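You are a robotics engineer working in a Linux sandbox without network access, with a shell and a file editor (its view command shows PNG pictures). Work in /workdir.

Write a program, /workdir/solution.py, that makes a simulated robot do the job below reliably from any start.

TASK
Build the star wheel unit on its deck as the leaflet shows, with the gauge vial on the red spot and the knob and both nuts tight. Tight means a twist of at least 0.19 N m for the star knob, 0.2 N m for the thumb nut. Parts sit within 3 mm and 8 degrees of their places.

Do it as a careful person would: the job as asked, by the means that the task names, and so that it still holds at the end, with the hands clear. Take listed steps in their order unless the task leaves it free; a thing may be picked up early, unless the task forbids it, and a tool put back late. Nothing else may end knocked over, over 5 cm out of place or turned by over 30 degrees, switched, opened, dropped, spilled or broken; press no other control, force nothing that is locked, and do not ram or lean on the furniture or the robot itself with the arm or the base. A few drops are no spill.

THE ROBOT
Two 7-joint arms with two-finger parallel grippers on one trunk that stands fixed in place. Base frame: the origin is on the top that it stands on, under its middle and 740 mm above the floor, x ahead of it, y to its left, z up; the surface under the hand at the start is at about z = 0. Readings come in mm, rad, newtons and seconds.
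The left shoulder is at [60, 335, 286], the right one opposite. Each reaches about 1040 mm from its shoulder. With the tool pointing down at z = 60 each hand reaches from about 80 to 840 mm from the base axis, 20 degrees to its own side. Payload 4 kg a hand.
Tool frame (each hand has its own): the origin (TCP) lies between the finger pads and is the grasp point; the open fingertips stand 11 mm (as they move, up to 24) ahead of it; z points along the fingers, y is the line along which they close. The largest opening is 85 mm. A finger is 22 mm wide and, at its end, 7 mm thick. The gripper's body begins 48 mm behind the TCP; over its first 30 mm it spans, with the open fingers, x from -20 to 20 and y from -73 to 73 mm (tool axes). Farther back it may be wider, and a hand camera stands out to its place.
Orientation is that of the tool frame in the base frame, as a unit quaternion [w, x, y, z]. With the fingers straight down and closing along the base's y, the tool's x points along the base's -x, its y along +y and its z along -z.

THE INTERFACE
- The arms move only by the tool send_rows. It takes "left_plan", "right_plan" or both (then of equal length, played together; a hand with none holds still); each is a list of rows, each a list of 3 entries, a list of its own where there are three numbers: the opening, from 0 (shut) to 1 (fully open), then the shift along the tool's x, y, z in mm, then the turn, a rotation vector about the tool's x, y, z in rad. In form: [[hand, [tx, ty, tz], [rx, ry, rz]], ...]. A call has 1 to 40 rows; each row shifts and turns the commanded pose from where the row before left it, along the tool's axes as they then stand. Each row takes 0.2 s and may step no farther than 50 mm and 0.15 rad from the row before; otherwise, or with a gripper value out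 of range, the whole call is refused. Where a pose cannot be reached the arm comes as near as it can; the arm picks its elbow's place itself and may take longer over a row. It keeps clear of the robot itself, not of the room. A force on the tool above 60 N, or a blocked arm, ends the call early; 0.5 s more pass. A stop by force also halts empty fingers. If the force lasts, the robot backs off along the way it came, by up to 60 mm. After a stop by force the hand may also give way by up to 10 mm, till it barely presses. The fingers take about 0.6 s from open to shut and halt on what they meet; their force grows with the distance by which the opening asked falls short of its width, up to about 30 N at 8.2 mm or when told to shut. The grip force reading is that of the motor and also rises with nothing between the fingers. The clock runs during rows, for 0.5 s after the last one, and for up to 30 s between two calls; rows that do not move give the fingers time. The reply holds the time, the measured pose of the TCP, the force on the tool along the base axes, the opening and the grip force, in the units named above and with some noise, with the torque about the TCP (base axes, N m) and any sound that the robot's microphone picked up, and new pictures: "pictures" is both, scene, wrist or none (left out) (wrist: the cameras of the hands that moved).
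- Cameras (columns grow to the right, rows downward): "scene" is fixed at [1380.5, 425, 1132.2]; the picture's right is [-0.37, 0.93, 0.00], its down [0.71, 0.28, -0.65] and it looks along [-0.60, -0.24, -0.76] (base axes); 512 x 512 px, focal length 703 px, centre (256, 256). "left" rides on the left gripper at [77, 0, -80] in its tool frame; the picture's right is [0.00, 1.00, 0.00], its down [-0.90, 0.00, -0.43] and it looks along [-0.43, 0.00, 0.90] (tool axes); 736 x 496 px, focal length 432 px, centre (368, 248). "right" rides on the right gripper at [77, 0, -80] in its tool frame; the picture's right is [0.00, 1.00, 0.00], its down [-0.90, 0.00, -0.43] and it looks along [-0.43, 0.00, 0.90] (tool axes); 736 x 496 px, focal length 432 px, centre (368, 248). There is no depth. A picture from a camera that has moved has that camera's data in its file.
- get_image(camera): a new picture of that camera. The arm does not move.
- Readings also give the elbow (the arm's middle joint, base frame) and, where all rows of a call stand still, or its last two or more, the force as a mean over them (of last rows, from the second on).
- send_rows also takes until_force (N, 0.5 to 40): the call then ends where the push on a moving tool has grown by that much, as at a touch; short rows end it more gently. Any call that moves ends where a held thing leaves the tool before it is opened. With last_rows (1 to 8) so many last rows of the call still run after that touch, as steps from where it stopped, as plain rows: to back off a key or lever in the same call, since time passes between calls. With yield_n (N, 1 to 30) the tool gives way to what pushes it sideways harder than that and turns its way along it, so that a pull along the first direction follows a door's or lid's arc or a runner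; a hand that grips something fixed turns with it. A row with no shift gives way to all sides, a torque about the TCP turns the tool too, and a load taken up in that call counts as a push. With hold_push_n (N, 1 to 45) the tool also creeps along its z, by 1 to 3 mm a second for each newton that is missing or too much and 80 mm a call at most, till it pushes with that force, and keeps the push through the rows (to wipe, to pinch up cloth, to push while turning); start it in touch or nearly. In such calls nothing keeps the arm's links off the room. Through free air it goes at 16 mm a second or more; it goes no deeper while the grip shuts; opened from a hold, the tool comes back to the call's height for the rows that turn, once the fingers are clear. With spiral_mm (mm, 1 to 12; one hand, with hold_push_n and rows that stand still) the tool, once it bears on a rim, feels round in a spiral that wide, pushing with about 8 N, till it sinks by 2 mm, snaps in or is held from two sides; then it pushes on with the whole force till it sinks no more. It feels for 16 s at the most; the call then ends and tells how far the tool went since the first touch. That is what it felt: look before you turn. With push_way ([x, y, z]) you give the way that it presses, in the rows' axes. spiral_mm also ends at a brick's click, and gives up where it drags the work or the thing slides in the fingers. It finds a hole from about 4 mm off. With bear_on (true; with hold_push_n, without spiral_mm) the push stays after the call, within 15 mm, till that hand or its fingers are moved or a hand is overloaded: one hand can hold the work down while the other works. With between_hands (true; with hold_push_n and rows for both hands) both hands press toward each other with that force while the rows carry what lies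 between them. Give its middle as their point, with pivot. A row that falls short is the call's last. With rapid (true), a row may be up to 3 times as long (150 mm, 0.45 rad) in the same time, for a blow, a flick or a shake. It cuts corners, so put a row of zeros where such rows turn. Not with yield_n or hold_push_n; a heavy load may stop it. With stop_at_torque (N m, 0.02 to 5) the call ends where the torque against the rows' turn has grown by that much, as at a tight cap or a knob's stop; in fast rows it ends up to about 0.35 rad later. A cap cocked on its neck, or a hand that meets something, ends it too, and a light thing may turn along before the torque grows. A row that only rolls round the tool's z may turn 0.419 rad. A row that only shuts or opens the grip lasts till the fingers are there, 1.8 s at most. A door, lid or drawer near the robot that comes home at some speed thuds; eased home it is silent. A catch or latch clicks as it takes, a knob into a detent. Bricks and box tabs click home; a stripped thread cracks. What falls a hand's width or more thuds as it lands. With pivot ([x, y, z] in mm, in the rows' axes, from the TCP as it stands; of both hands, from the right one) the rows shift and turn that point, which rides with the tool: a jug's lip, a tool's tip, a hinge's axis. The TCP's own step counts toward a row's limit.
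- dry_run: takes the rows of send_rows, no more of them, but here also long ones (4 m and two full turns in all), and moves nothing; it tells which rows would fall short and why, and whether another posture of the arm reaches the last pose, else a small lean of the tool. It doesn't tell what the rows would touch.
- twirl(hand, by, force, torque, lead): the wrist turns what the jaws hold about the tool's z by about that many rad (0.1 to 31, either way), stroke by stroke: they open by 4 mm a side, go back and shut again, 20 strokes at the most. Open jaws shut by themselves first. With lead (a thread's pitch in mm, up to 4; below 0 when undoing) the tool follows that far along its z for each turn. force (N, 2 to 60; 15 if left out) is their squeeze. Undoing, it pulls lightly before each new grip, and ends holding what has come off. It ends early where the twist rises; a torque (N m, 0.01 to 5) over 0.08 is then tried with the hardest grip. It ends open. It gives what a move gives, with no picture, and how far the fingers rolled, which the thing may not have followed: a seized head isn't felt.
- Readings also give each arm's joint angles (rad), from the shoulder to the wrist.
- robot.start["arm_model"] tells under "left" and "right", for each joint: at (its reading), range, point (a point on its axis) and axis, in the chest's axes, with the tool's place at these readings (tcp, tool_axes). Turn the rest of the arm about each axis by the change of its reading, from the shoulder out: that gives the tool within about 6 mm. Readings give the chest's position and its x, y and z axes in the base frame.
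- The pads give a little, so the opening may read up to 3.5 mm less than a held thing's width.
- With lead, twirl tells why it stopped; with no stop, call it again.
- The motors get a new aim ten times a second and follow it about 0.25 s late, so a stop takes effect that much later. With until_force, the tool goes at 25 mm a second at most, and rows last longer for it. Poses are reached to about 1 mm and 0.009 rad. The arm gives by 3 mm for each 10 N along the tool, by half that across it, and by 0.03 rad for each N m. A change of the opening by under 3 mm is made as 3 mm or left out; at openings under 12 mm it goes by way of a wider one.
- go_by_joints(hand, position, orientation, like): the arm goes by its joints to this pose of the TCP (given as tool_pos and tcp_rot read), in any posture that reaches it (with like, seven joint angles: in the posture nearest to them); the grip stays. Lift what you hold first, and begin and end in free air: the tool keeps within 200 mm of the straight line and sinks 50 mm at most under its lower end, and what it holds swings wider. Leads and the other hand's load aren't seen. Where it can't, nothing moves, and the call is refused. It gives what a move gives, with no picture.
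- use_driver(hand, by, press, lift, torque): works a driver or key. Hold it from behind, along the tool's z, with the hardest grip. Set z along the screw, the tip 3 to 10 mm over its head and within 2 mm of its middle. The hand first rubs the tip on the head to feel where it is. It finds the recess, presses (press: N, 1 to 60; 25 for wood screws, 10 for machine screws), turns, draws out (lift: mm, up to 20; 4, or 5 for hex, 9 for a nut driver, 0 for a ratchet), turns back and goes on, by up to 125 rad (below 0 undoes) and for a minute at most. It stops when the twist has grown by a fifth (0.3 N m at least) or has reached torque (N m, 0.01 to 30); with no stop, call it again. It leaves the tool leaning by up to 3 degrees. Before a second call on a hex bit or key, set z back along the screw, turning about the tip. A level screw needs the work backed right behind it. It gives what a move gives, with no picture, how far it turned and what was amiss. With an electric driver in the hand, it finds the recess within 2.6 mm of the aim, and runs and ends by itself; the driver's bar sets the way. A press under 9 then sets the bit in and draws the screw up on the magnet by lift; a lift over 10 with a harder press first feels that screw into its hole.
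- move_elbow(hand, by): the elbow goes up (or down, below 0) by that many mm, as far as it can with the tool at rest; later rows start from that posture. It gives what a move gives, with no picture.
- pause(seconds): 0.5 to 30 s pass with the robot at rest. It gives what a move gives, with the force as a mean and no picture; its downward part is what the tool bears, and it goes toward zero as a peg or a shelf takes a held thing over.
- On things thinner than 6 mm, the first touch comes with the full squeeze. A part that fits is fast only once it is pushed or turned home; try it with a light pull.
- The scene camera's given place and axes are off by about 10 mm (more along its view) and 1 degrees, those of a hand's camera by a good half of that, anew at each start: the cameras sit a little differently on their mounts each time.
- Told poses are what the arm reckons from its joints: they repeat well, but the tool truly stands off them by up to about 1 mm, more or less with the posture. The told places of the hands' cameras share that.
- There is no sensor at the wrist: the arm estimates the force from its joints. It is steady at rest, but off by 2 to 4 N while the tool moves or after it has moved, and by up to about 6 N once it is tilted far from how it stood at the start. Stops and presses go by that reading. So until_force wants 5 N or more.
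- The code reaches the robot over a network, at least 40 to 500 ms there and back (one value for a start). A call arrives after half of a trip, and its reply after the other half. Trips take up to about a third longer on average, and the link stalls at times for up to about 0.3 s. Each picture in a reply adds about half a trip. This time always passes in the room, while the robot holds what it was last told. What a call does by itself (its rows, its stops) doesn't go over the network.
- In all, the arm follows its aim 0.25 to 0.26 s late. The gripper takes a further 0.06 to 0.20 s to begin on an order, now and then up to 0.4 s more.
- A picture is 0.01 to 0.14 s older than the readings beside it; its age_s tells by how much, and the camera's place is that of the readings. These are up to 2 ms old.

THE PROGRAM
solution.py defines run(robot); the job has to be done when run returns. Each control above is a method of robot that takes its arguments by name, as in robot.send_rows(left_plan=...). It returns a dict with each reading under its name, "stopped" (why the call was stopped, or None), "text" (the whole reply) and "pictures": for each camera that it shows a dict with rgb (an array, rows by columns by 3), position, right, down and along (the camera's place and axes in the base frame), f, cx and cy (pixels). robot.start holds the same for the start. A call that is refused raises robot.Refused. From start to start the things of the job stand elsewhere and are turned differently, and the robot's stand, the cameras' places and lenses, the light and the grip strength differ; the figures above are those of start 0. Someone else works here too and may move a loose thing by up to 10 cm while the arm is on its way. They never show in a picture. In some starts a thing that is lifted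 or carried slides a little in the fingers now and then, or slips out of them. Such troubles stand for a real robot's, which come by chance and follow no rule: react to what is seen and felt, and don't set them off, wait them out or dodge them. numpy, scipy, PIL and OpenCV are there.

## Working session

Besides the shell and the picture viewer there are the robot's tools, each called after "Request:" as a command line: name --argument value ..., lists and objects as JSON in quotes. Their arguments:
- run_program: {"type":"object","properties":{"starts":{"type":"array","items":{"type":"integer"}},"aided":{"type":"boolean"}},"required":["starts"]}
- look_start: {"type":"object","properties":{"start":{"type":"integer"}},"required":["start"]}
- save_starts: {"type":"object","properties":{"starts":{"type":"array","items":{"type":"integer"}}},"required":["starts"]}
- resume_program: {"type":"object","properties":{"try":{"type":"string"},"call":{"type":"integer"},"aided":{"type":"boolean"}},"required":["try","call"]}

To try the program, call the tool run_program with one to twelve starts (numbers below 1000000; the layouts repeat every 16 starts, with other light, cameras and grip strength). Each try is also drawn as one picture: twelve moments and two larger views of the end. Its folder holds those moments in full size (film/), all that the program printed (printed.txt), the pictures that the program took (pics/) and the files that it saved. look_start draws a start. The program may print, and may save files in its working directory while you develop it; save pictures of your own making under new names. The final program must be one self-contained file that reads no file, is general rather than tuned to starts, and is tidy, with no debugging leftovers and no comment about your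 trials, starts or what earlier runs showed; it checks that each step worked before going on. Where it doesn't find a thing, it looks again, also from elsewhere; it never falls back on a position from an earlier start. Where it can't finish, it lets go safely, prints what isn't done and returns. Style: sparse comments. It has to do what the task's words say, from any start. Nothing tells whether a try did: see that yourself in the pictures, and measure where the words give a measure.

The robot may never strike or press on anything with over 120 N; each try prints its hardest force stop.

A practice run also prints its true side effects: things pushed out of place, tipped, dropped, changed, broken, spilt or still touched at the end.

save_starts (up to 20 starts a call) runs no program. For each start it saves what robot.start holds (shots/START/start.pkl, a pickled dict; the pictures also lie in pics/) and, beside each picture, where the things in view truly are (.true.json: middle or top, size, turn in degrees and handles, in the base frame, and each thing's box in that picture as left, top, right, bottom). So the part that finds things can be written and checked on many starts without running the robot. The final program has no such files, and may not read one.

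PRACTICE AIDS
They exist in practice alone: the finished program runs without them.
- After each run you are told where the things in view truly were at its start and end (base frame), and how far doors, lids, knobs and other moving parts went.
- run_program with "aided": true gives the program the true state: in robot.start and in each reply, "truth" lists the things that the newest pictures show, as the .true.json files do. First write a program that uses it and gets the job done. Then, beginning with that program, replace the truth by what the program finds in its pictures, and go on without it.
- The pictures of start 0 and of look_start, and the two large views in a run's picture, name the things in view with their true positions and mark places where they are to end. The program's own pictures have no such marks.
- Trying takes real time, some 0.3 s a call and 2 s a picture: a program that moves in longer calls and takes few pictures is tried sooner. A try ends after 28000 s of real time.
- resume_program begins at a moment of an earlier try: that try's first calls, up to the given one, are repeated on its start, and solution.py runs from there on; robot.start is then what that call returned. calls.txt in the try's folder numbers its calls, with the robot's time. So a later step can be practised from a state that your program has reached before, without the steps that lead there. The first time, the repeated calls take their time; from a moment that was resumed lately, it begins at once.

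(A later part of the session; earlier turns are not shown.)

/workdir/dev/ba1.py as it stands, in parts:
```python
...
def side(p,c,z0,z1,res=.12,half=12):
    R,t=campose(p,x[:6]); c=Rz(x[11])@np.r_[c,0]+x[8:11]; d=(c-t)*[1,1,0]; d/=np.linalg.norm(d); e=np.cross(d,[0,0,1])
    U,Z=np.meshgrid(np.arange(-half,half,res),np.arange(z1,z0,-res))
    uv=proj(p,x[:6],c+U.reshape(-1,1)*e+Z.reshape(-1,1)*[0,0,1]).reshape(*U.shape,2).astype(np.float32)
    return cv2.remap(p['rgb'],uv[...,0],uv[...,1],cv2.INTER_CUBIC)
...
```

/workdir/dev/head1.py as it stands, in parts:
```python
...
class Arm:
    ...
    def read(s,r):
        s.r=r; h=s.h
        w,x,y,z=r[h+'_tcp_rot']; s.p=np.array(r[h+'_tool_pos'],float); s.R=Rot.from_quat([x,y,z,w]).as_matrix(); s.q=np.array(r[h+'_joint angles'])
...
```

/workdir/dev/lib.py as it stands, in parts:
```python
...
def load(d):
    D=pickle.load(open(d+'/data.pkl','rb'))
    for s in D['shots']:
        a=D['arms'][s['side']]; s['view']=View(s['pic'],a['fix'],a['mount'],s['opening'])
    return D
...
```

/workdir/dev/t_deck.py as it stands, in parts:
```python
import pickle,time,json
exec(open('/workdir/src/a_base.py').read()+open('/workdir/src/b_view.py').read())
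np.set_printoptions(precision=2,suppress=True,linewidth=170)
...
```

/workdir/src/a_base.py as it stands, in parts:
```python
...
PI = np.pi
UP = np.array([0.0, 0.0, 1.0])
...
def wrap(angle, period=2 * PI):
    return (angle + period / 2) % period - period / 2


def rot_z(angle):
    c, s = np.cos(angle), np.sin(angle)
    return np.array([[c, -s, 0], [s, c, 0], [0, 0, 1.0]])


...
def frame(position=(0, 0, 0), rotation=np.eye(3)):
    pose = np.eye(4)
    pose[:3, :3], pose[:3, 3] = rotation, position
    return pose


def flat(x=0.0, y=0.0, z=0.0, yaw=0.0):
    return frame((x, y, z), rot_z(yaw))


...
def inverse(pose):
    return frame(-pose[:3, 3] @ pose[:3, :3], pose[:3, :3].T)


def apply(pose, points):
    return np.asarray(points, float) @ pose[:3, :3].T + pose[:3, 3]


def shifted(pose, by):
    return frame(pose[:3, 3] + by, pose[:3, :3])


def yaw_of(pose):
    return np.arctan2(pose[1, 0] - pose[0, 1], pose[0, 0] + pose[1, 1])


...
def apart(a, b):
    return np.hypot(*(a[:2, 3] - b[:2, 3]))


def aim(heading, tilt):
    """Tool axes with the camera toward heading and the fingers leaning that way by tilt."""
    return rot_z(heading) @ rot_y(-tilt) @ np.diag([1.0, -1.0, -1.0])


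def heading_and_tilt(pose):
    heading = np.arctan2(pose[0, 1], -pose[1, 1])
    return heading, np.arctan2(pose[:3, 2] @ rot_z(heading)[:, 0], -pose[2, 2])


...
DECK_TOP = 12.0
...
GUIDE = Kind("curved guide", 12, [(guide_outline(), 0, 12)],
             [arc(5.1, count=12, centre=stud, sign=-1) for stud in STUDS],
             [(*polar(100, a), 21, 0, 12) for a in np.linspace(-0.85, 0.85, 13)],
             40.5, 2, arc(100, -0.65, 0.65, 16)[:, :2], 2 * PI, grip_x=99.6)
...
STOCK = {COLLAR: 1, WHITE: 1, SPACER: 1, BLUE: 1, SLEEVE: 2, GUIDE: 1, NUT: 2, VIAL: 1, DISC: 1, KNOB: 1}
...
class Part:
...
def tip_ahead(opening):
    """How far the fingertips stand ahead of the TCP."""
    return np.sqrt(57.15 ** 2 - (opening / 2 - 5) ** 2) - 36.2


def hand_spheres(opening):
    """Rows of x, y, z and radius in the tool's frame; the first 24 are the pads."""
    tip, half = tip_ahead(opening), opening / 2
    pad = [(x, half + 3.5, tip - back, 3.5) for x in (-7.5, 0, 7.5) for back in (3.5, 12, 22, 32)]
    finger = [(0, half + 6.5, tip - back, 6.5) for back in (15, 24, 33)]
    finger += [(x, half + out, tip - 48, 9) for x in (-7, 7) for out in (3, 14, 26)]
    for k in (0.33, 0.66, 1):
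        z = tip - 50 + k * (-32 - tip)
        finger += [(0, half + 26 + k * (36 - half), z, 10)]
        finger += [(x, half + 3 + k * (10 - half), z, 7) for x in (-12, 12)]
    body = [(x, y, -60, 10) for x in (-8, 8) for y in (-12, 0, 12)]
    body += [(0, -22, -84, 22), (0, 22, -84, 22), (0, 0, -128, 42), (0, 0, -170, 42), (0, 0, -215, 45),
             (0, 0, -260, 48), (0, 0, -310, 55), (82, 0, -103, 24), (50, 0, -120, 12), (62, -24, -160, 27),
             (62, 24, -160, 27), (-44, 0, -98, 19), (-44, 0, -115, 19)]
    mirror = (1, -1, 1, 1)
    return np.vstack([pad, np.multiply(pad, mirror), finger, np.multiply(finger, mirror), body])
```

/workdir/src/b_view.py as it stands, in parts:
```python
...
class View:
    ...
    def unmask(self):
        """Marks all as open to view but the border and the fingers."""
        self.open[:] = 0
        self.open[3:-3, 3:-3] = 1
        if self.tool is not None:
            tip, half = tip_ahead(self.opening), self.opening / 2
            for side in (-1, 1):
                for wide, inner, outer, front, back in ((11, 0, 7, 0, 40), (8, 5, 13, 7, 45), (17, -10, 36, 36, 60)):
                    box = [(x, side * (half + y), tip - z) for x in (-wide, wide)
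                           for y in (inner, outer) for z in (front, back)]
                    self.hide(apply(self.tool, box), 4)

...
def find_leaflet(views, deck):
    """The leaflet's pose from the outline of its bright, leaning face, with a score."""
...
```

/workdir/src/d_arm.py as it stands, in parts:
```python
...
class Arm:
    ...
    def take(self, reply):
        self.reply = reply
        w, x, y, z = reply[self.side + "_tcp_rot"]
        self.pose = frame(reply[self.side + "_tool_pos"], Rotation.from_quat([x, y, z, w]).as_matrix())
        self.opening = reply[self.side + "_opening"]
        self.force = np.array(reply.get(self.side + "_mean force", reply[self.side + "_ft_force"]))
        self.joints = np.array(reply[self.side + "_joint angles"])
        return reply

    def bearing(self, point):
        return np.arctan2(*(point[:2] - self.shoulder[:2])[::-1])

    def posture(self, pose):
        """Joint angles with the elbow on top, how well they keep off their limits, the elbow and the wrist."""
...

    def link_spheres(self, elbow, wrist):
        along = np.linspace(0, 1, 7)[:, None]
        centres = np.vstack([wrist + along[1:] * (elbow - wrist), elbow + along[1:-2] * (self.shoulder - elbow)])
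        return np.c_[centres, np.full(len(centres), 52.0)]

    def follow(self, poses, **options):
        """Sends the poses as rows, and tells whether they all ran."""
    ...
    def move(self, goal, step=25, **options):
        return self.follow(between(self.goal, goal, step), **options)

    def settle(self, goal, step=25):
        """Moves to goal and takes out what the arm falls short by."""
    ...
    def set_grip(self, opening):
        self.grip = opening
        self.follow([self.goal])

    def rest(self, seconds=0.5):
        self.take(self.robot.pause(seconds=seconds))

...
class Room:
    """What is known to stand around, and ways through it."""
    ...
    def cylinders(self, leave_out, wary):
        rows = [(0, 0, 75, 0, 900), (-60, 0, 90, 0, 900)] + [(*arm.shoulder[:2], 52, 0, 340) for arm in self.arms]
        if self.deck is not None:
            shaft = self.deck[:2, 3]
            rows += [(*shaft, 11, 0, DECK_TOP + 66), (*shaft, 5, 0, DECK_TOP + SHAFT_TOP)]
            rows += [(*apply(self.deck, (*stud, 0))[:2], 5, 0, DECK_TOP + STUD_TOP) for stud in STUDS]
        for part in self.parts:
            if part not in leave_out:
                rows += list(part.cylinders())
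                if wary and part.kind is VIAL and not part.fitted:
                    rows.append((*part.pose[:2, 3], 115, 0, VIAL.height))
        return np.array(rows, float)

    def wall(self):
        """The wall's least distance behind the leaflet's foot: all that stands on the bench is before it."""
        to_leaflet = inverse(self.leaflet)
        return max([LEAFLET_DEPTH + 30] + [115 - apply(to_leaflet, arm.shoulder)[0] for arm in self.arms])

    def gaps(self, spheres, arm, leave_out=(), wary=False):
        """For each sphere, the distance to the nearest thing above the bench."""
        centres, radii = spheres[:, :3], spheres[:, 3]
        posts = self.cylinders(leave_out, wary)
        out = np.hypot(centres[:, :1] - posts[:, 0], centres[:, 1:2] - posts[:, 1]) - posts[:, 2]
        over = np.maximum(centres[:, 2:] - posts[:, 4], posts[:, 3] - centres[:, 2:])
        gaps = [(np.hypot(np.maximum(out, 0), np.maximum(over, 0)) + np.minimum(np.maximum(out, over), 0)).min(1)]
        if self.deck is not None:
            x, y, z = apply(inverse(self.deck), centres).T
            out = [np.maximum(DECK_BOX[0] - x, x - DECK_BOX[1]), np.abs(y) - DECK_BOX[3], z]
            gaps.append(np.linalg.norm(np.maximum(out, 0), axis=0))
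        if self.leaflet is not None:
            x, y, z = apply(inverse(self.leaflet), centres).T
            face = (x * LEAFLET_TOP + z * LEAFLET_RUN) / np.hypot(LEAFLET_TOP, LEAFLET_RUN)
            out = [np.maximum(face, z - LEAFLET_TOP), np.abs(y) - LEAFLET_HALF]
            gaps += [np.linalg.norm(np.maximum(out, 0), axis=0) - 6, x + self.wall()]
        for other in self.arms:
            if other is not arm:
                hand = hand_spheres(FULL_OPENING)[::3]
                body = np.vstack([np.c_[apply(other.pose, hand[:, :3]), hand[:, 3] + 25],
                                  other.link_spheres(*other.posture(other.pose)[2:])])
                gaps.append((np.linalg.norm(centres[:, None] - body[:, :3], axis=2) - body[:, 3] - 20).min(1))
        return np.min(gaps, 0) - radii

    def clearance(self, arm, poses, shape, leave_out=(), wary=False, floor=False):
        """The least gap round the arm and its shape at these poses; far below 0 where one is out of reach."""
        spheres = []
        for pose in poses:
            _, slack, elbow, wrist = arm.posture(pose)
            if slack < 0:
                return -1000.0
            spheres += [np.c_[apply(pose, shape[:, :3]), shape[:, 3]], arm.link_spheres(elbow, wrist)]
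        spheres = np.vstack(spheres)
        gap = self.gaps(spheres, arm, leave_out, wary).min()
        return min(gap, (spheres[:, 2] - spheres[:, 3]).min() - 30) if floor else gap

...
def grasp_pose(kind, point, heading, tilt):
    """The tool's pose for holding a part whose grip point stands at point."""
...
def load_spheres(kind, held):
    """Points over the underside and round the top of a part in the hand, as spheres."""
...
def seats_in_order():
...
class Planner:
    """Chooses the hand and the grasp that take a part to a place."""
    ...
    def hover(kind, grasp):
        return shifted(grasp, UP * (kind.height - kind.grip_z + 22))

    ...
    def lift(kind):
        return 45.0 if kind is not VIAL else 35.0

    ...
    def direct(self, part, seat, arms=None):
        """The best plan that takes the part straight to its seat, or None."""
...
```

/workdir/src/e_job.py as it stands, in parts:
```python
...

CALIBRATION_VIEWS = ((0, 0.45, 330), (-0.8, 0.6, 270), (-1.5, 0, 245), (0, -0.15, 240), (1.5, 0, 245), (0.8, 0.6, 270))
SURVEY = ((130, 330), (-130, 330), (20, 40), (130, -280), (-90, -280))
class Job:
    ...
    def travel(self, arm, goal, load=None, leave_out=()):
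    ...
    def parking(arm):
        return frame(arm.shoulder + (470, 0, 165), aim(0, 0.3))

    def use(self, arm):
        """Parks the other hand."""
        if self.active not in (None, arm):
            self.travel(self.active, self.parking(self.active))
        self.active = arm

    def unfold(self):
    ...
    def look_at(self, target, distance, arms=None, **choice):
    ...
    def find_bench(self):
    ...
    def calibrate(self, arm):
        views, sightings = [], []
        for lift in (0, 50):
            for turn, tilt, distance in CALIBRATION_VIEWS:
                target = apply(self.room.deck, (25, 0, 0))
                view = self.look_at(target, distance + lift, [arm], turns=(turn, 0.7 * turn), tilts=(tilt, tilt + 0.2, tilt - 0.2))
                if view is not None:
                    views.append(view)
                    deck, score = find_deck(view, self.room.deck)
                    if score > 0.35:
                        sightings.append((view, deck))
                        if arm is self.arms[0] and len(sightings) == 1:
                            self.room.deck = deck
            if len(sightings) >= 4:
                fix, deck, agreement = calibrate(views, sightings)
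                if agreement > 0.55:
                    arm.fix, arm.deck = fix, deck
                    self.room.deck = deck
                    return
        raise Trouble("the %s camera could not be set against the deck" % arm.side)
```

```bash
cd /workdir; cat dev/lib.py dev/x_collect.py dev/t_plan.py dev/build.sh
```

```text
import pickle,time,json,glob,sys
exec(''.join(open(f).read() for f in sorted(glob.glob('/workdir/src/[a-z]_*.py'))))
np.set_printoptions(precision=2,suppress=True,linewidth=170)
KN={k.name:k for k in STOCK}
def from_truth(t):
    k=KN[t['name']]; x,y,_=t['centre']; yaw=np.radians(t['yaw'])
    if k is GUIDE: return Part(k,flat(x,y,0,yaw+PI/2)@flat(-82.5))
    return Part(k,flat(x,y,0,yaw))
def load(d):
    D=pickle.load(open(d+'/data.pkl','rb'))
    for s in D['shots']:
        a=D['arms'][s['side']]; s['view']=View(s['pic'],a['fix'],a['mount'],s['opening'])
    return D
def save(im,name='/tmp/m.png'): cv2.imwrite(name,np.clip(im,0,255).astype(np.uint8)[...,::-1])
def grid(T,n):
    T=list(T); T+=[np.zeros_like(T[0])]*(-len(T)%n)
    return np.vstack([np.hstack(T[i:i+n]) for i in range(0,len(T),n)])

import pickle, json
np.set_printoptions(precision=2,suppress=True,linewidth=170)
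KN={k.name:k for k in STOCK}
def from_truth(t):
    k=KN[t['name']]; x,y,_=t['centre']; yaw=np.radians(t['yaw'])
    if k is GUIDE: return Part(k,flat(x,y,0,yaw+PI/2)@flat(-82.5))
    return Part(k,flat(x,y,0,yaw))
def run(robot):
    shots=[]; truth={}; tag=['start']
    def look(arm):
        r=robot.get_image(camera=arm.side); p=r['pictures'][arm.side]
        for t in r['truth']: truth[t['name'],tuple(t['centre'])]=t
        shots.append(dict(tag=tag[0],side=arm.side,pic=p,opening=arm.opening,joints=arm.joints,truth=r['truth']))
        return View(p,arm.fix,arm.mount,arm.opening)
    Arm.look=look
    job=Job(robot)
    try:
        job.find_bench(); tag[0]='calib'
        for arm in job.arms:
            job.calibrate(arm); print(arm.side,arm.fix[:3,3],Rotation.from_matrix(arm.fix[:3,:3]).as_rotvec()*1000,arm.deck[:3,3],np.degrees(yaw_of(arm.deck)))
        tag[0]='survey'; views=[]
        for xy in SURVEY:
            v=job.look_at(apply(job.room.deck,(*xy,-DECK_TOP)),450)
            if v is None: print('no view',xy)
            else: views.append(v)
        job.room.leaflet,sc=find_leaflet(views,job.room.deck); print('leaflet',apply(job.room.leaflet,(-96,0,0)),sc)
        job.room.parts=[from_truth(t) for t in truth.values() if t['name'] in KN]
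        todo=[]
        for group in seats_in_order():
            for p in [p for p in job.room.parts if p.kind is group[0].kind]:
                P=[q for q in (job.planner.direct(p,s) for s in group) if q]
                if P: todo.append(min(P,key=lambda q:q.cost))
                else: print('no plan',p.kind.name)
        for plan in sorted(todo,key=lambda q:q.arm.side):
            k=plan.part.kind; tag[0]='hover '+k.name
            job.use(plan.arm); plan.arm.grip=k.width+16
            job.travel(plan.arm,Planner.hover(k,grasp_pose(k,plan.part.grip_point,plan.heading,plan.tilt)))
            plan.arm.look(); shots[-1]['part']=plan.part.pose; shots[-1]['tilt']=plan.tilt
    finally:
        pickle.dump(dict(shots=shots,truth=list(truth.values()),arms={a.side:dict(fix=a.fix,mount=a.mount,deck=a.deck) for a in job.arms},leaflet=job.room.leaflet,start=robot.start),open('data.pkl','wb'))
import pickle,time,json
exec(''.join(open(f'/workdir/src/{f}.py').read() for f in('a_base','b_view','d_arm')))
np.set_printoptions(precision=2,suppress=True,linewidth=170)
KN={k.name:k for k in STOCK}
def from_truth(t):
    k=KN[t['name']]; x,y,_=t['centre']; yaw=np.radians(t['yaw'])
    if k is GUIDE: return Part(k,flat(x,y,0,yaw-PI/2)@flat(-82.5))
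    return Part(k,flat(x,y,0,yaw))
if __name__=='__main__':
  for s in range(16):
    class Rb: start=pickle.load(open(f'/workdir/shots/{s}/start.pkl','rb'))
    v=View(Rb.start['pictures']['scene'])
    T={}
    for c in('scene','left','right'):
        for t in json.load(open(f'/workdir/shots/{s}/pics/000_{c}.true.json'))['things']: T[t['name'],tuple(t['centre'])]=t
    arms=[Arm(Rb,'left'),Arm(Rb,'right')]; room=Room(arms)
    room.deck,_=find_deck(v); room.leaflet,_=find_leaflet([v],room.deck)
    for t in T.values():
        if t['name']=='leaflet': room.leaflet=flat(*t['centre'][:2],0,np.radians(t['yaw']-90))@flat(96)
    room.parts=[from_truth(t) for t in T.values() if t['name'] in KN]
    for a in arms: a.deck=room.deck; a.pose=frame((540,330*a.sign,450),aim(0,.3))
    pl=Planner(room); out=[]; t0=time.time()
    for group in seats_in_order():
        for seat in group:
            c=[p for p in room.parts if p.kind is seat.kind and not p.fitted]
            P=[p for p in(pl.direct(p,seat) for p in c) if p]
            if not P: out.append(f'{seat.kind.name[:5]}:NONE'); p=c[0] if c else None
            else:
                b=min(P,key=lambda p:p.cost); p=b.part; out.append(f'{seat.kind.name.split()[-1][:3]}:{b.arm.side[0]}{b.tilt:.1f}/{b.cost:.1f}')
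            if p: p.pose=room.deck@seat.pose; p.fitted=True
    print(s,' '.join(out),round(time.time()-t0))
#!/bin/bash
cd /workdir; cat src/[a-z]_*.py "$@" > solution.py
```

View /workdir/start0/pics/000_scene.png

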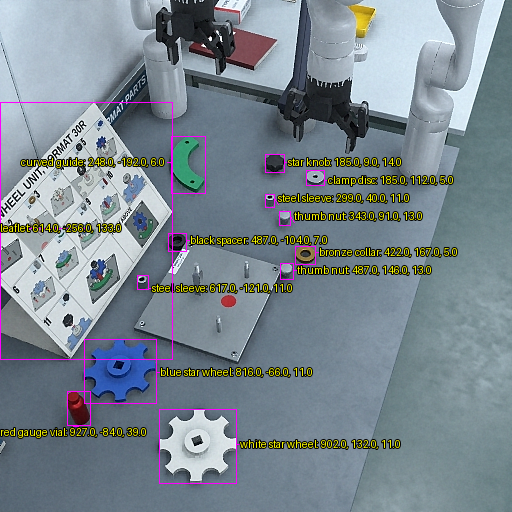

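```bash
cd /workdir; cat runs/008_start0/printed.txt; cat runs/008_start8/printed.txt; head -30 runs/008_start0/calls.txt | cut -c1-200; ls runs/008_start8/ runs/008_start8/pics | head -80; cat shots/0/pics/000_scene.true.json | head -c 3000
```

```text
left [ 1.79 -0.34  8.32] [3.29 5.65 2.12] [599.54  -1.64  11.94] 89.61647985775824
Traceback (most recent call last):
  File "solution.py", line 940, in run
    job.calibrate(arm); print(arm.side,arm.fix[:3,3],Rotation.from_matrix(arm.fix[:3,:3]).as_rotvec()*1000,arm.deck[:3,3],np.degrees(yaw_of(arm.deck)))
    ~~~~~~~~~~~~~^^^^^
  File "solution.py", line 918, in calibrate
    raise Trouble("the %s camera could not be set against the deck" % arm.side)
<run_path>.Trouble: the right camera could not be set against the deck
left [ 1.32 -0.53 -6.99] [ 4.3  -4.32  2.89] [349.36  49.04  11.79] 179.7785710432891
right [ 0.82 -0.94 -0.2 ] [-5.55 13.52 16.14] [349.97  50.05  11.9 ] 179.12069968467088
leaflet [641.94  45.57  -0.1 ] 0.46153843
Traceback (most recent call last):
  File "solution.py", line 957, in run
    job.travel(plan.arm,Planner.hover(k,grasp_pose(k,plan.part.grip_point,plan.heading,plan.tilt)))
    ~~~~~~~~~~^^^^^^^^^^^^^^^^^^^^^^^^^^^^^^^^^^^^^^^^^^^^^^^^^^^^^^^^^^^^^^^^^^^^^^^^^^^^^^^^^^^^^
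  File "solution.py", line 839, in travel
    raise Trouble("no clear way for the %s hand" % arm.side)
<run_path>.Trouble: no clear way for the left hand
1 1.1 s send_rows
2 4.3 s send_rows
3 6.3 s send_rows
4 7.4 s send_rows
5 10.4 s send_rows
6 13.2 s send_rows
7 13.6 s get_image
8 14.1 s get_image
9 14.6 s get_image
10 27.0 s send_rows
11 27.3 s get_image
12 29.4 s send_rows
13 29.8 s get_image
14 32.3 s send_rows
15 32.6 s get_image
16 35.9 s send_rows
17 36.3 s get_image
18 40.8 s send_rows
19 44.9 s send_rows
20 45.2 s get_image
21 47.3 s send_rows
22 47.6 s get_image
runs/008_start8/:
calls.txt
data.pkl
film
film.png
pics
printed.txt
solution.py

runs/008_start8/pics:
000_left.json
000_left.png
000_right.json
000_right.png
000_scene.json
000_scene.png
009_left.json
009_left.png
010_right.json
010_right.png
011_scene.json
011_scene.png
014_left.json
014_left.png
016_left.json
016_left.png
019_left.json
019_left.png
021_left.json
021_left.png
024_left.json
024_left.png
026_left.json
026_left.png
030_right.json
030_right.png
033_right.json
033_right.png
035_right.json
035_right.png
038_right.json
038_right.png
041_right.json
041_right.png
043_right.json
043_right.png
046_right.json
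046_right.png
048_right.json
048_right.png
051_right.json
051_right.png
053_right.json
053_right.png
056_right.json
056_right.png
060_left.json
060_left.png
062_left.json
062_left.png
065_left.json
065_left.png
067_left.json
067_left.png
070_left.json
070_left.png
072_left.json
072_left.png
074_left.json
074_left.png
077_left.json
077_left.png
{"time_s": 0.0, "things": [{"name": "bronze collar", "centre": [422.0, 167.0, 5.0], "size": [42.0, 42.0, 10.0], "yaw": 73.0, "tilt": 0, "foot_top_z": [0.0, 10.0], "box": [295, 246, 315, 264]}, {"name": "white star wheel", "centre": [902.0, 132.0, 11.0], "size": [127.0, 127.0, 22.0], "yaw": -136.0, "tilt": 0, "foot_top_z": [0.0, 22.0], "box": [159, 409, 236, 483]}, {"name": "black spacer", "centre": [487.0, -104.0, 7.0], "size": [38.0, 38.0, 14.0], "yaw": -53.0, "tilt": 0, "foot_top_z": [0.0, 14.0], "box": [168, 233, 186, 251]}, {"name": "blue star wheel", "centre": [816.0, -66.0, 11.0], "size": [127.0, 127.0, 22.0], "yaw": 97.0, "tilt": 0, "foot_top_z": [0.0, 22.0], "box": [84, 339, 156, 403]}, {"name": "curved guide", "centre": [248.0, -192.0, 6.0], "size": [199.0, 75.0, 12.0], "yaw": 30.0, "tilt": 0, "foot_top_z": [0.0, 12.0], "box": [171, 136, 205, 193]}, {"name": "red gauge vial", "centre": [927.0, -84.0, 39.0], "size": [30.0, 30.0, 77.0], "yaw": 123.0, "tilt": 0, "foot_top_z": [0.0, 77.0], "box": [67, 391, 90, 425]}, {"name": "clamp disc", "centre": [185.0, 112.0, 5.0], "size": [42.0, 42.0, 10.0], "yaw": 0.0, "tilt": 0, "foot_top_z": [0.0, 10.0], "box": [306, 170, 324, 185]}, {"name": "steel sleeve", "centre": [617.0, -121.0, 11.0], "size": [20.0, 20.0, 22.0], "yaw": 154.0, "tilt": 0, "foot_top_z": [0.0, 22.0], "box": [137, 275, 148, 289]}, {"name": "steel sleeve", "centre": [299.0, 40.0, 11.0], "size": [20.0, 20.0, 22.0], "yaw":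 170.0, "tilt": 0, "foot_top_z": [0.0, 22.0], "box": [265, 194, 274, 207]}, {"name": "star knob", "centre": [185.0, 9.0, 14.0], "size": [46.0, 46.0, 28.0], "yaw": 163.0, "tilt": 0, "foot_top_z": [0.0, 28.0], "box": [265, 154, 284, 172]}, {"name": "thumb nut", "centre": [487.0, 146.0, 13.0], "size": [25.0, 25.0, 26.0], "yaw": 126.0, "tilt": 0, "foot_top_z": [0.0, 26.0], "box": [280, 263, 293, 279]}, {"name": "thumb nut", "centre": [343.0, 91.0, 13.0], "size": [25.0, 25.0, 26.0], "yaw": -3.0, "tilt": 0, "foot_top_z": [0.0, 26.0], "box": [279, 211, 290, 225]}, {"name": "leaflet", "centre": [614.0, -256.0, 133.0], "size": [420.0, 193.0, 265.0], "yaw": 179.0, "tilt": 0, "foot_top_z": [0.0, 265.0], "box": [0, 102, 172, 359]}]}
```

```bash
cd /workdir; cat > dev/t2.py <<'E'
exec(open('/workdir/dev/lib.py').read())
D=load('/workdir/runs/008_start0')
class Rb: start=D['start']
arms=[Arm(Rb,'left'),Arm(Rb,'right')]; room=Room(arms)
room.deck=D['arms']['left']['deck']; room.leaflet=D['leaflet']
print(room.leaflet[:3,3],np.degrees(yaw_of(room.leaflet)),room.wall(),[a.shoulder for a in arms])
for a in arms: a.pose=Job.parking(a)
arm=arms[1]
target=apply(room.deck,(25,0,0))
shape=hand_spheres(85)
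for turn,tilt,dist in CALIBRATION_VIEWS:
    axes=frame(rotation=aim(arm.bearing(target)+turn,tilt)); cam=axes@arm.mount
    pose=shifted(axes,target-dist*cam[:3,2]-cam[:3,3])
    j,slack,el,wr=arm.posture(pose)
    sp=np.vstack([np.c_[apply(pose,shape[:,:3]),shape[:,3]],arm.link_spheres(el,wr)])
    g=room.gaps(sp,arm); i=g.argmin()
    print(turn,tilt,pose[:3,3],'slack',slack,j,'gap',g.min(),i,len(sp),sp[i])
E
python3 dev/t2.py
```

```text
[ 641.84 -155.72    0.  ] 89.09493960171112 298.2471836039382 [array([ 59.9, 330.2, 285.9]), array([  59.9, -329.8,  285.9])]
0 0.45 [569.28   2.66 236.47] slack 0.4596717717273142 [ 0.58  0.48  0.    1.57 -0.    0.64  0.  ] gap 19.480012798019388 88 89 [ 114.12 -294.44  410.34   52.  ]
-0.8 0.6 [540.49  36.03 169.19] slack 0.6268489807436526 [ 0.92  0.67  0.    1.56  0.79  0.81 -1.67] gap 14.008323768541672 88 89 [ 112.72 -260.96  396.11   52.  ]
-1.5 0 [616.26   0.66 153.33] slack 0.5314752753334494 [ 0.54  0.94  0.    0.85 -0.    1.35 -1.46] gap 15.719550484117434 88 89 [ 157.52 -271.82  368.26   52.  ]
0 -0.15 [638.61  48.13 143.4 ] slack -0.31347129474167446 [0.58 1.35 0.   0.   0.   1.94 0.  ] gap 32.94011145229712 88 89 [ 174.55 -254.92  316.27   52.  ]
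1.5 0 [586.53  48.17 153.33] slack 0.520517442194124 [ 0.62  0.95  0.    0.85 -0.    1.35  1.46] gap 15.816758777002107 88 89 [ 152.38 -263.43  367.86   52.  ]
0.8 0.6 [588.78 -36.21 169.19] slack 0.628915640846115 [ 0.24  0.67  0.    1.56 -0.79  0.81  1.67] gap 13.976445887802285 88 89 [ 144.37 -309.    395.93   52.  ]
```

View /workdir/runs/008_start0/film.png

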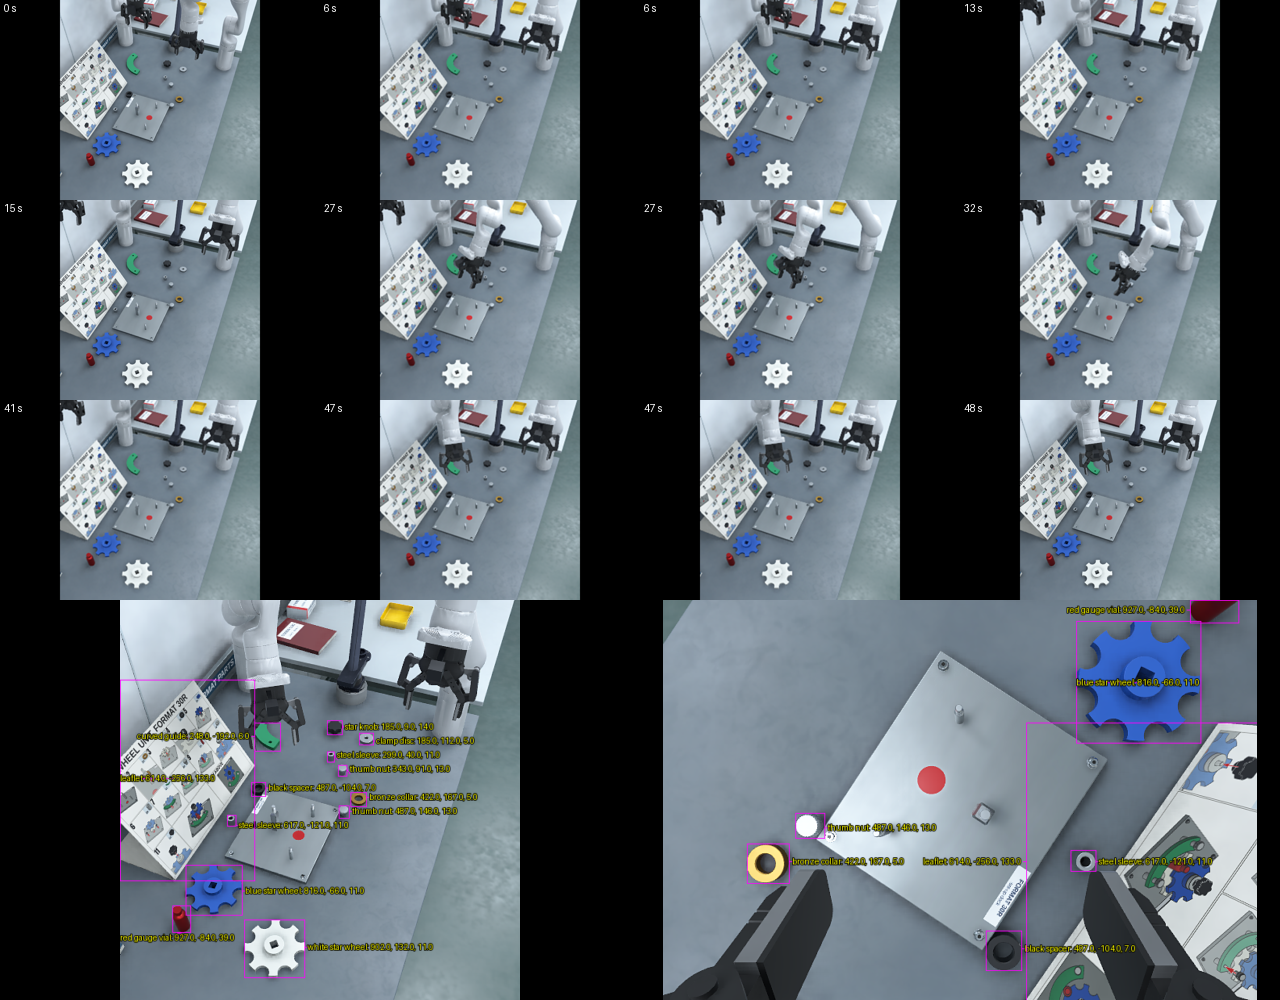

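```bash
cd /workdir; python3 - <<'E'
import re
p='src/d_arm.py'; s=open(p).read()
s=s.replace("[(*arm.shoulder[:2], 52, 0, 340) for arm in self.arms]","[(*arm.shoulder[:2], 52, 0, 240) for arm in self.arms]")
s=s.replace("""        self.joints = np.array(reply[self.side + "_joint angles"])
""","""        self.joints = np.array(reply[self.side + "_joint angles"])
        self.elbow = np.array(reply[self.side + "_elbow"])
""")
open(p,'w').write(s)
E
cat > dev/x_a.py <<'E'

np.set_printoptions(precision=2,suppress=True,linewidth=170)
def run(robot):
    job=Job(robot); L,R=job.arms
    def show(tag,a):
        j,sl,el,wr=a.posture(a.pose)
        print(tag,a.side[0],'t%.1f'%a.reply['time_s'],a.pose[:3,3],'q',a.joints,'nat',j,'del',a.elbow-el)
    for arm in job.arms:
        show('start',arm)
        high = shifted(arm.goal, UP * max(0, 350 - arm.goal[2, 3]))
        arm.move(high); show('high',arm)
        turn = wrap(heading_and_tilt(high)[0] - arm.bearing(high[:3, 3]))
        arm.follow([high @ flat(yaw=turn * k) for k in np.linspace(0.1, 1, 10)]); show('roll',arm)
        arm.move(job.parking(arm), 40); show('park',arm)
        r=arm.take(robot.move_elbow(hand=arm.side,by=300)); show('elbow',arm); print(r['text'][:200])
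    arm=L
    for tag,p in (('a',frame((560,0,240),aim(-.58,.45))),('b',frame((560,0,160),aim(-2.0,0))),('c',frame((560,0,160),aim(1.0,0))),('d',frame((250,50,120),aim(-1.0,0))),('e',frame((400,280,80),aim(0,0)))):
        job.travel(arm,p); show(tag,arm)
    r=arm.take(robot.move_elbow(hand=arm.side,by=100)); show('elbow',arm); print(r['text'][:200])
    for w in (85,60,44,20,0):
        arm.set_grip(w); arm.settle(frame((400,280,28),aim(0,0))); arm.rest()
        f0=arm.force
        arm.move(frame((400,280,-2),aim(0,0)),2,until_force=6); p=arm.pose[:3,3].copy(); f1=arm.force; st=arm.reply['stopped']; arm.rest()
        print('touch',w,arm.opening,p,arm.pose[:3,3],f0,f1,arm.force,st,'model',tip_ahead(arm.opening))
        arm.move(frame((400,280,40),aim(0,0)))
    for tilt in (.5,.9):
        arm.set_grip(44); arm.move(frame((500,280,90),aim(0,0)));arm.settle(frame((600,280,60),aim(0,tilt))); arm.settle(frame((600,280,30),aim(0,tilt))); arm.rest(); f0=arm.force
        arm.move(frame((600,280,8),aim(0,tilt)),2,until_force=6); st=arm.reply['stopped']; arm.rest()
        print('touch',tilt,arm.opening,arm.pose[:3,3],f0,arm.force,st,'model',-apply(frame(rotation=aim(0,tilt)),(-11,0,tip_ahead(arm.opening)))[2])
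        arm.move(frame((600,280,80),aim(0,tilt)))
    print(arm.reply['text'][:1500])
E
dev/build.sh dev/x_a.py
```

```text
(no output)
```

Request:
run_program --starts '[0]' --aided true

```text
start 0: the program ran to its end; ended at 133 s after 85 calls; force stops 0; side effects: none; picture: runs/009_start0/film.png
truly, at the start (base frame, mm): bronze collar middle [422.0, 167.0, 5.0], turned 73.0 degrees; white star wheel middle [902.0, 132.0, 11.0], turned -136.0 degrees; black spacer middle [487.0, -104.0, 7.0], turned -53.0 degrees; blue star wheel middle [816.0, -66.0, 11.0], turned 97.0 degrees; curved guide middle [248.0, -192.0, 6.0], turned 30.0 degrees; red gauge vial middle [927.0, -84.0, 39.0], turned 123.0 degrees; clamp disc middle [185.0, 112.0, 5.0], turned 0.0 degrees; steel sleeve middle [617.0, -121.0, 11.0], turned 154.0 degrees; steel sleeve middle [299.0, 40.0, 11.0], turned 170.0 degrees; star knob middle [185.0, 9.0, 14.0], turned 163.0 degrees; thumb nut middle [487.0, 146.0, 13.0], turned 126.0 degrees; thumb nut middle [343.0, 91.0, 13.0], turned -3.0 degrees; leaflet middle [614.0, -256.0, 133.0], turned 179.0 degrees
truly, at the end (base frame, mm): bronze collar middle [422.0, 167.0, 5.0], turned 73.0 degrees; white star wheel middle [902.0, 132.0, 11.0], turned -136.0 degrees; black spacer middle [487.0, -104.0, 7.0], turned -53.0 degrees; blue star wheel middle [816.0, -66.0, 11.0], turned 97.0 degrees; curved guide middle [248.0, -192.0, 6.0], turned 30.0 degrees; red gauge vial middle [927.0, -84.0, 39.0], turned 123.0 degrees; clamp disc middle [185.0, 112.0, 5.0], turned 0.0 degrees; steel sleeve middle [617.0, -121.0, 11.0], turned 154.0 degrees; steel sleeve middle [299.0, 40.0, 11.0], turned 170.0 degrees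; star knob middle [185.0, 9.0, 14.0], turned 163.0 degrees; thumb nut middle [487.0, 146.0, 13.0], turned 126.0 degrees; thumb nut middle [343.0, 91.0, 13.0], turned -3.0 degrees; leaflet middle [614.0, -256.0, 133.0], turned 179.0 degrees
 tool got model 6.839081077550894
touch 60 60.4 [400.1 280.2  19.2] [400.1 280.2  19.2] [-0.58  0.14 -0.23] [ 0.3 -0.1  2.4] [ 0.2  -0.24  2.38] stopped in row 6 (left hand): the force on the tool changed by as much as was asked; the commanded pose now lies on the row's line, as far along as the tool got model 15.094078605624645
touch 44 44.4 [401.  279.9  22. ] [400.8 279.9  22. ] [ 0.86 -1.22  1.25] [-0.4 -0.8  1.9] [-0.22 -0.53  1.42] stopped in row 6 (left hand): the force on the tool changed by as much as was asked; the commanded pose now lies on the row's line, as far along as the tool got model 18.300298164321994
touch 20 20.4 [399.8 278.7  24.1] [399.8 278.7  24.1] [ 0.12 -0.01  1.11] [0.1 0.3 1.9] [0.24 0.35 2.02] stopped in row 4 (left hand): the force on the tool changed by as much as was asked; the commanded pose now lies on the row's line, as far along as the tool got model 20.71293789640454
touch 0 0.0 [400.5 279.4  23.9] [399.4 278.7  23.9] [-0.12 -0.08  0.85] [0.4 0.  2.5] [ 0.34 -0.26  2.32] stopped in row 4 (left hand): the force on the tool changed by as much as was asked; the commanded pose now lies on the row's line, as far along as the tool got model 20.730857186590818
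touch 0.5 44.8 [599.6 279.5  24.4] [1.2  0.51 0.57] [0.45 0.52 1.94] stopped in row 6 (left hand): the force on the tool changed by as much as was asked; the commanded pose now lies on the row's line, as far along as the tool got model 21.277956872231147
touch 0.9 44.8 [599.6 280.1  22.3] [ 0.71 -0.84 -0.12] [1.55 0.33 1.09] stopped in row 7 (left hand): the force on the tool changed by as much as was asked; the commanded pose now lies on the row's line, as far along as the tool got model 19.95275729258929
time_s: 133.0
left_tool_pos: [599.1, 279.8, 80.1]
left_tcp_rot: [0.0, 0.901, -0.002, 0.434]
left_ft_force: [-0.5, 0.7, -1.1]
left_wrist_torque: [-0.13, -0.32, -0.28]
left_opening: 44.8
left_grasp_force: 0.0
left_joint angles: [0.19, 0.771, 0.037, 2.346, -0.145, -0.871, -0.026]
left_elbow: [349.1, 280.0, 587.2]
right_tool_pos: [529.5, -330.0, 450.5]
right_tcp_rot: [0.0, 0.989, -0.001, 0.149]
right_ft_force: [0.0, -1.1, -0.1]
right_wrist_torque: [-0.02, 0.1, 0.07]
right_opening: 85.2
right_grasp_force: 0.1
right_joint angles: [0.726, 0.204, 0.96, 1.288, -0.225, 1.44, 0.192]
right_elbow: [132.9, -275.8, 697.2]
left joints allow a turn about the tool's z of: [5.411, -5.236]
chest position: [-0.1, 0.2, 285.9]
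chest axes: [[1.0, 0.0, 0.0], [0.0, 1.0, 0.0], [0.0, 0.0, 1.0]]
```

```bash
cd /workdir; head -32 runs/009_start0/printed.txt | cut -c1-260
```

```text
start l t0.0 [420.4 186.4 321.6] q [ 0.04  0.22 -0.43  1.58  0.09  1.36  2.67] nat [0.38 0.19 0.   1.59 0.   1.35 2.76] del [14.77 32.85 -1.81]
high l t1.1 [420.  186.4 350.5] q [ 0.04  0.21 -0.43  1.51  0.09  1.45  2.68] nat [0.38 0.18 0.   1.52 0.   1.44 2.76] del [14.17 30.77 -2.  ]
roll l t4.3 [420.3 186.2 350.2] q [ 1.36  0.41  1.45  1.55 -0.4   1.54  0.47] nat [ 0.38  0.18  0.    1.52  0.    1.44 -0.  ] del [ -23.16 -138.3   -29.94]
park l t6.3 [529.6 330.3 451.4] q [ 0.96  0.37  1.5   1.29 -0.5   1.54  0.42] nat [-0.    0.16  0.    1.26 -0.    1.42 -0.  ] del [  30.99 -123.21  -25.25]
elbow l t8.1 [529.7 329.9 450.9] q [ 0.85  0.25  1.18  1.29 -0.31  1.46  0.27] nat [ 0.    0.16  0.    1.26  0.    1.42 -0.  ] del [ 11.59 -76.05  -9.05]
time_s: 8.1
left_tool_pos: [529.7, 329.9, 450.9]
left_tcp_rot: [0.0, 0.989, 0.0, 0.149]
left_ft_force: [1.8, 0.2, 0.3]
left_wrist_torque: [-0.22, 0.29, -0.26]
left_opening: 85.2
left_grasp_force: 0.1

start r t0.0 [368.1 -81.7 387.1] q [ 0.63  0.2  -0.06  1.38  0.01  1.56  2.45] nat [0.68 0.19 0.   1.38 0.   1.56 2.46] del [ 6.23 -7.82  0.23]
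high r t9.1 [368.2 -81.7 387. ] q [ 0.63  0.2  -0.06  1.38  0.01  1.56  2.45] nat [0.68 0.19 0.   1.38 0.   1.56 2.46] del [ 6.16 -7.85  0.24]
roll r t12.2 [367.9 -82.  386.7] q [ 1.57  0.34  1.29  1.42 -0.33  1.62  0.36] nat [ 0.68  0.19  0.    1.39 -0.    1.56 -0.  ] del [-51.81  94.38 -17.85]
park r t14.7 [ 529.6 -330.4  450.6] q [ 0.94  0.32  1.4   1.29 -0.43  1.5   0.37] nat [-0.    0.16  0.    1.26  0.    1.42 -0.  ] del [ 22.21 106.67 -18.27]
elbow r t16.7 [ 529.4 -330.1  450.8] q [ 0.73  0.2   0.96  1.29 -0.23  1.44  0.19] nat [-0.    0.16  0.    1.27  0.    1.42 -0.  ] del [ 5.81 54.04 -4.1 ]
time_s: 16.7
left_tool_pos: [529.7, 330.0, 450.9]
left_tcp_rot: [0.0, 0.989, 0.0, 0.149]
left_ft_force: [1.7, 0.3, 0.2]
left_wrist_torque: [-0.24, 0.29, -0.27]
left_opening: 85.2
left_grasp_force: 0.0
a l t20.9 [560.5  -0.2 240. ] q [ 1.09  0.54  0.79  1.61 -0.63  0.75  0.5 ] nat [ 0.59  0.46  0.    1.59  0.01  0.64 -0.02] del [-47.84 -88.01 -18.28]
b l t24.4 [560.5  -0.  160.1] q [ 0.78  0.83  0.41  1.12 -0.32  1.26  1.62] nat [ 0.58  0.81  0.    1.11 -0.    1.23  1.42] del [-27.44 -45.46  -7.22]
c l t29.8 [560.2  -0.1 159.8] q [ 1.03  0.98  1.07  1.15 -0.82  1.43 -1.09] nat [ 0.58  0.8   0.    1.12  0.    1.21 -1.59] del [ -63.49 -130.23  -62.07]
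d l t34.5 [250.2  50.1 120.2] q [ 1.5   0.41  0.69  2.15 -0.4   0.7   0.46] nat [0.97 0.36 0.   2.14 0.   0.64 0.03] del [-63.7  -47.47  -9.23]
e l t37.7 [400.4 280.1  80.8] q [ 0.76  0.58  0.86  2.18 -0.71  0.69  0.6 ] nat [ 0.14  0.46  0.    2.16 -0.    0.52 -0.14] del [  -9.93 -128.08  -26.93]
elbow l t39.9 [400.9 280.2  80.9] q [ 0.37  0.47  0.3   2.17 -0.27  0.54  0.14] nat [ 0.14  0.46  0.    2.16 -0.    0.52 -0.14] del [ -4.67 -37.45  -2.11]
time_s: 39.9
```

```bash
cd /workdir; python3 - <<'E'
p='src/a_base.py'; s=open(p).read()
s=s.replace("(opening / 2 - 5) ** 2) - 36.2","(opening / 2 - 5) ** 2) - 32.5")
s=s.replace("for back in (3.5, 12, 22, 32)]","for back in (3.5, 13, 24, 35)]")
s=s.replace("for back in (15, 24, 33)]","for back in (18, 27, 36)]")
s=s.replace("(x, half + out, tip - 48, 9)","(x, half + out, tip - 51, 9)")
s=s.replace("z = tip - 50 + k * (-32 - tip)","z = tip - 53 + k * (-29 - tip)")
open(p,'w').write(s)
p='src/b_view.py'; s=open(p).read()
s=s.replace("((11, 0, 7, 0, 40), (8, 5, 13, 7, 45), (17, -10, 36, 36, 60))","((11, 0, 7, 2, 44), (8, 5, 13, 10, 49), (17, -10, 36, 40, 64))")
open(p,'w').write(s)
p='src/d_arm.py'; s=open(p).read()
s=s.replace('''    def link_spheres(self, elbow, wrist):
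        along = np.linspace(0, 1, 7)[:, None]
        centres = np.vstack([wrist + along[1:] * (elbow - wrist), elbow + along[1:-2] * (self.shoulder - elbow)])
        return np.c_[centres, np.full(len(centres), 52.0)]
''','''    def link_spheres(self, pose):
        """Spheres round the links, wider at the elbow, which swings aside as the tool rolls."""
        joints, _, elbow, wrist = self.posture(pose)
        along = np.linspace(0, 1, 7)[:, None]
        centres = np.vstack([wrist + along[1:] * (elbow - wrist), elbow + along[1:-2] * (self.shoulder - elbow)])
        return np.c_[centres, 52 + 40 * abs(joints[6]) * np.r_[along[1:], 1 - along[1:-2]]]

    def elbow_astray(self):
        return np.linalg.norm(self.elbow - self.posture(self.pose)[2])

    def go_by_joints(self, pose):
        x, y, z, w = Rotation.from_matrix(pose[:3, :3]).as_quat()
        self.take(self.robot.go_by_joints(hand=self.side, position=pose[:3, 3].tolist(), orientation=[w, x, y, z],
                                          like=self.posture(pose)[0].tolist()))
        self.goal = self.pose
''')
s=s.replace("other.link_spheres(*other.posture(other.pose)[2:])","other.link_spheres(other.pose)")
s=s.replace('''            _, slack, elbow, wrist = arm.posture(pose)
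            if slack < 0:
                return -1000.0
            spheres += [np.c_[apply(pose, shape[:, :3]), shape[:, 3]], arm.link_spheres(elbow, wrist)]''','''            if arm.posture(pose)[1] < 0:
                return -1000.0
            spheres += [np.c_[apply(pose, shape[:, :3]), shape[:, 3]], arm.link_spheres(pose)]''')
open(p,'w').write(s)
p='src/e_job.py'; s=open(p).read()
s=s.replace('''            self.travel(self.active, self.parking(self.active))
        self.active = arm
''','''            self.park(self.active)
        self.active = arm

    def park(self, arm):
        self.travel(arm, self.parking(arm))
        if arm.elbow_astray() > 40:
            arm.go_by_joints(self.parking(arm))
''')
s=s.replace('''            high = shifted(arm.goal, UP * max(0, 350 - arm.goal[2, 3]))
            arm.move(high)
            turn = wrap(heading_and_tilt(high)[0] - arm.bearing(high[:3, 3]))
            arm.follow([high @ flat(yaw=turn * k) for k in np.linspace(0.1, 1, 10)])
            arm.move(self.parking(arm), 40)
''','''            arm.move(shifted(arm.goal, UP * max(0, 380 - arm.goal[2, 3])))
            arm.go_by_joints(self.parking(arm))
''')
s=s.replace('''CALIBRATION_VIEWS = ((0, 0.45, 330), (-0.8, 0.6, 270), (-1.5, 0, 245), (0, -0.15, 240), (1.5, 0, 245), (0.8, 0.6, 270))''',
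'''# Turn and tilt of the hand, the camera's distance, and how far to the left of the deck's middle it looks.
CALIBRATION_VIEWS = ((0, 0.45, 340, 0), (-0.7, 0.6, 270, 70), (-1.4, 0, 245, -60), (0, 0, 250, 80), (0, 0, 250, -80),
                     (1.4, 0, 245, 60), (0.7, 0.6, 270, -70))''')
s=s.replace('''            for turn, tilt, distance in CALIBRATION_VIEWS:
                target = apply(self.room.deck, (25, 0, 0))
''','''            for turn, tilt, distance, aside in CALIBRATION_VIEWS:
                middle = apply(self.room.deck, (25, 0, 0))
                target = middle + rot_z(arm.bearing(middle) + turn)[:, 1] * aside
''')
open(p,'w').write(s)
E
cat > dev/x_b.py <<'E'

import pickle
np.set_printoptions(precision=2,suppress=True,linewidth=170)
KN={k.name:k for k in STOCK}
def from_truth(t):
    k=KN[t['name']]; x,y,_=t['centre']; yaw=np.radians(t['yaw'])
    if k is GUIDE: return Part(k,flat(x,y,0,yaw+PI/2)@flat(-82.5))
    return Part(k,flat(x,y,0,yaw))
def run(robot):
    shots=[]; truth={}; tag=['start']; last=[None]; extra={}
    def look(arm):
        r=robot.get_image(camera=arm.side); p=r['pictures'][arm.side]; last[0]=r['truth']
        if tag[0] in('start','calib','survey'):
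            for t in r['truth']: truth[t['name'],tuple(t['centre'])]=t
        shots.append(dict(tag=tag[0],side=arm.side,pic=p,opening=arm.opening,joints=arm.joints,truth=r['truth'],**extra))
        return View(p,arm.fix,arm.mount,arm.opening)
    Arm.look=look
    def tr(k,at):
        c=[t for t in last[0] if t['name']==k.name]
        if not c: return None
        t=min(c,key=lambda t:np.linalg.norm(np.array(t['centre'])-at)); return t
    def brief(t): return t and (t['centre'],t['yaw'],t['tilt'])
    job=Job(robot); room=job.room
    try:
        job.find_bench(); tag[0]='calib'
        for arm in job.arms:
            job.calibrate(arm); print(arm.side,arm.fix[:3,3],Rotation.from_matrix(arm.fix[:3,:3]).as_rotvec()*1000,arm.deck[:3,3],np.degrees(yaw_of(arm.deck)),arm.elbow_astray())
        tag[0]='survey'; views=[]
        for xy in SURVEY:
            v=job.look_at(apply(room.deck,(*xy,-DECK_TOP)),450)
            if v is None: print('no view',xy)
            else: views.append(v)
        room.leaflet,sc=find_leaflet(views,room.deck); print('leaflet',apply(room.leaflet,(-96,0,0)),sc)
        room.parts=[from_truth(t) for t in truth.values() if t['name'] in KN]
        for group in seats_in_order():
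          for seat in group:
            k=seat.kind
            P=[q for q in (job.planner.direct(p,seat) for p in room.parts if p.kind is k and not p.fitted) if q]
            plan=min(P,key=lambda q:q.cost); arm,part=plan.arm,plan.part
            tag[0]='hover '+k.name; job.use(arm); arm.grip=k.width+16
            job.travel(arm,Planner.hover(k,grasp_pose(k,part.grip_point,plan.heading,plan.tilt)))
            extra.clear(); extra.update(part=part.pose,tilt=plan.tilt); arm.look()
            t=tr(k,part.pose[:3,3]); new=from_truth(t).pose
            if apart(new,part.pose)>2: print('MOVED',new[:3,3])
            part.pose=new
            g=grasp_pose(k,part.grip_point,plan.heading,plan.tilt)
            arm.settle(Planner.hover(k,g)); ok=arm.move(g,5,until_force=8); arm.settle(g); arm.set_grip(0)
            held=inverse(arm.pose)@part.pose; held[1,3]-=apply(held,(k.grip_x,0,0))[1]
            print(k.name,arm.side,'tilt',plan.tilt,'ok',ok,'open',arm.opening,'f',arm.force,'astray %.0f'%arm.elbow_astray(),'t',arm.reply['time_s'])
            extra.update(held=held); tag[0]='gripped '+k.name; arm.look()
            arm.move(shifted(arm.goal,UP*Planner.lift(k)),12)
            rel=plan.target@inverse(held); rise=seat.entry-seat.pose[2,3]
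            job.travel(arm,shifted(rel,UP*(rise+10)),load_spheres(k,held),[part])
            arm.settle(shifted(rel,UP*(rise+4))); arm.rest(); tag[0]='held '+k.name; arm.look()
            print('   held',(arm.pose@held)[:3,3],brief(tr(k,arm.pose[:3,3])),arm.opening,arm.force)
            ok=arm.move(shifted(rel,-UP*1.5),4,until_force=8); arm.rest()
            tag[0]='down '+k.name; arm.look()
            print('   down',ok,(arm.pose@held)[:3,3]-plan.target[:3,3],arm.force,brief(tr(k,arm.pose[:3,3])),arm.opening)
            if k.pitch:
                print('CALL before twirl')
                for i in range(4):
                    r=arm.take(robot.twirl(hand=arm.side,by=25,force=20,torque=0.3,lead=k.pitch)); arm.goal=arm.pose; arm.grip=arm.opening
                    print('   twirl',r['stopped'],'|',r['text'].split('time_s')[0][:400],(arm.pose@held)[:3,3]-plan.target[:3,3],arm.opening,r['time_s'])
                    arm.look(); print('   ',brief(tr(k,arm.pose[:3,3])))
                    if r['stopped']: break
            arm.set_grip(k.width+7); arm.move(shifted(arm.goal,UP*(rise+25)),10)
            part.pose=plan.target; part.fitted=True
            tag[0]='after '+k.name; arm.look(); print('   after',plan.target[:3,3],brief(tr(k,arm.pose[:3,3])))
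        job.use(None)
    finally:
        pickle.dump(dict(shots=shots,truth=list(truth.values()),arms={a.side:dict(fix=a.fix,mount=a.mount,deck=a.deck) for a in job.arms},leaflet=job.room.leaflet,start=robot.start),open('data.pkl','wb'))
E
dev/build.sh dev/x_b.py
```

```text
(no output)
```

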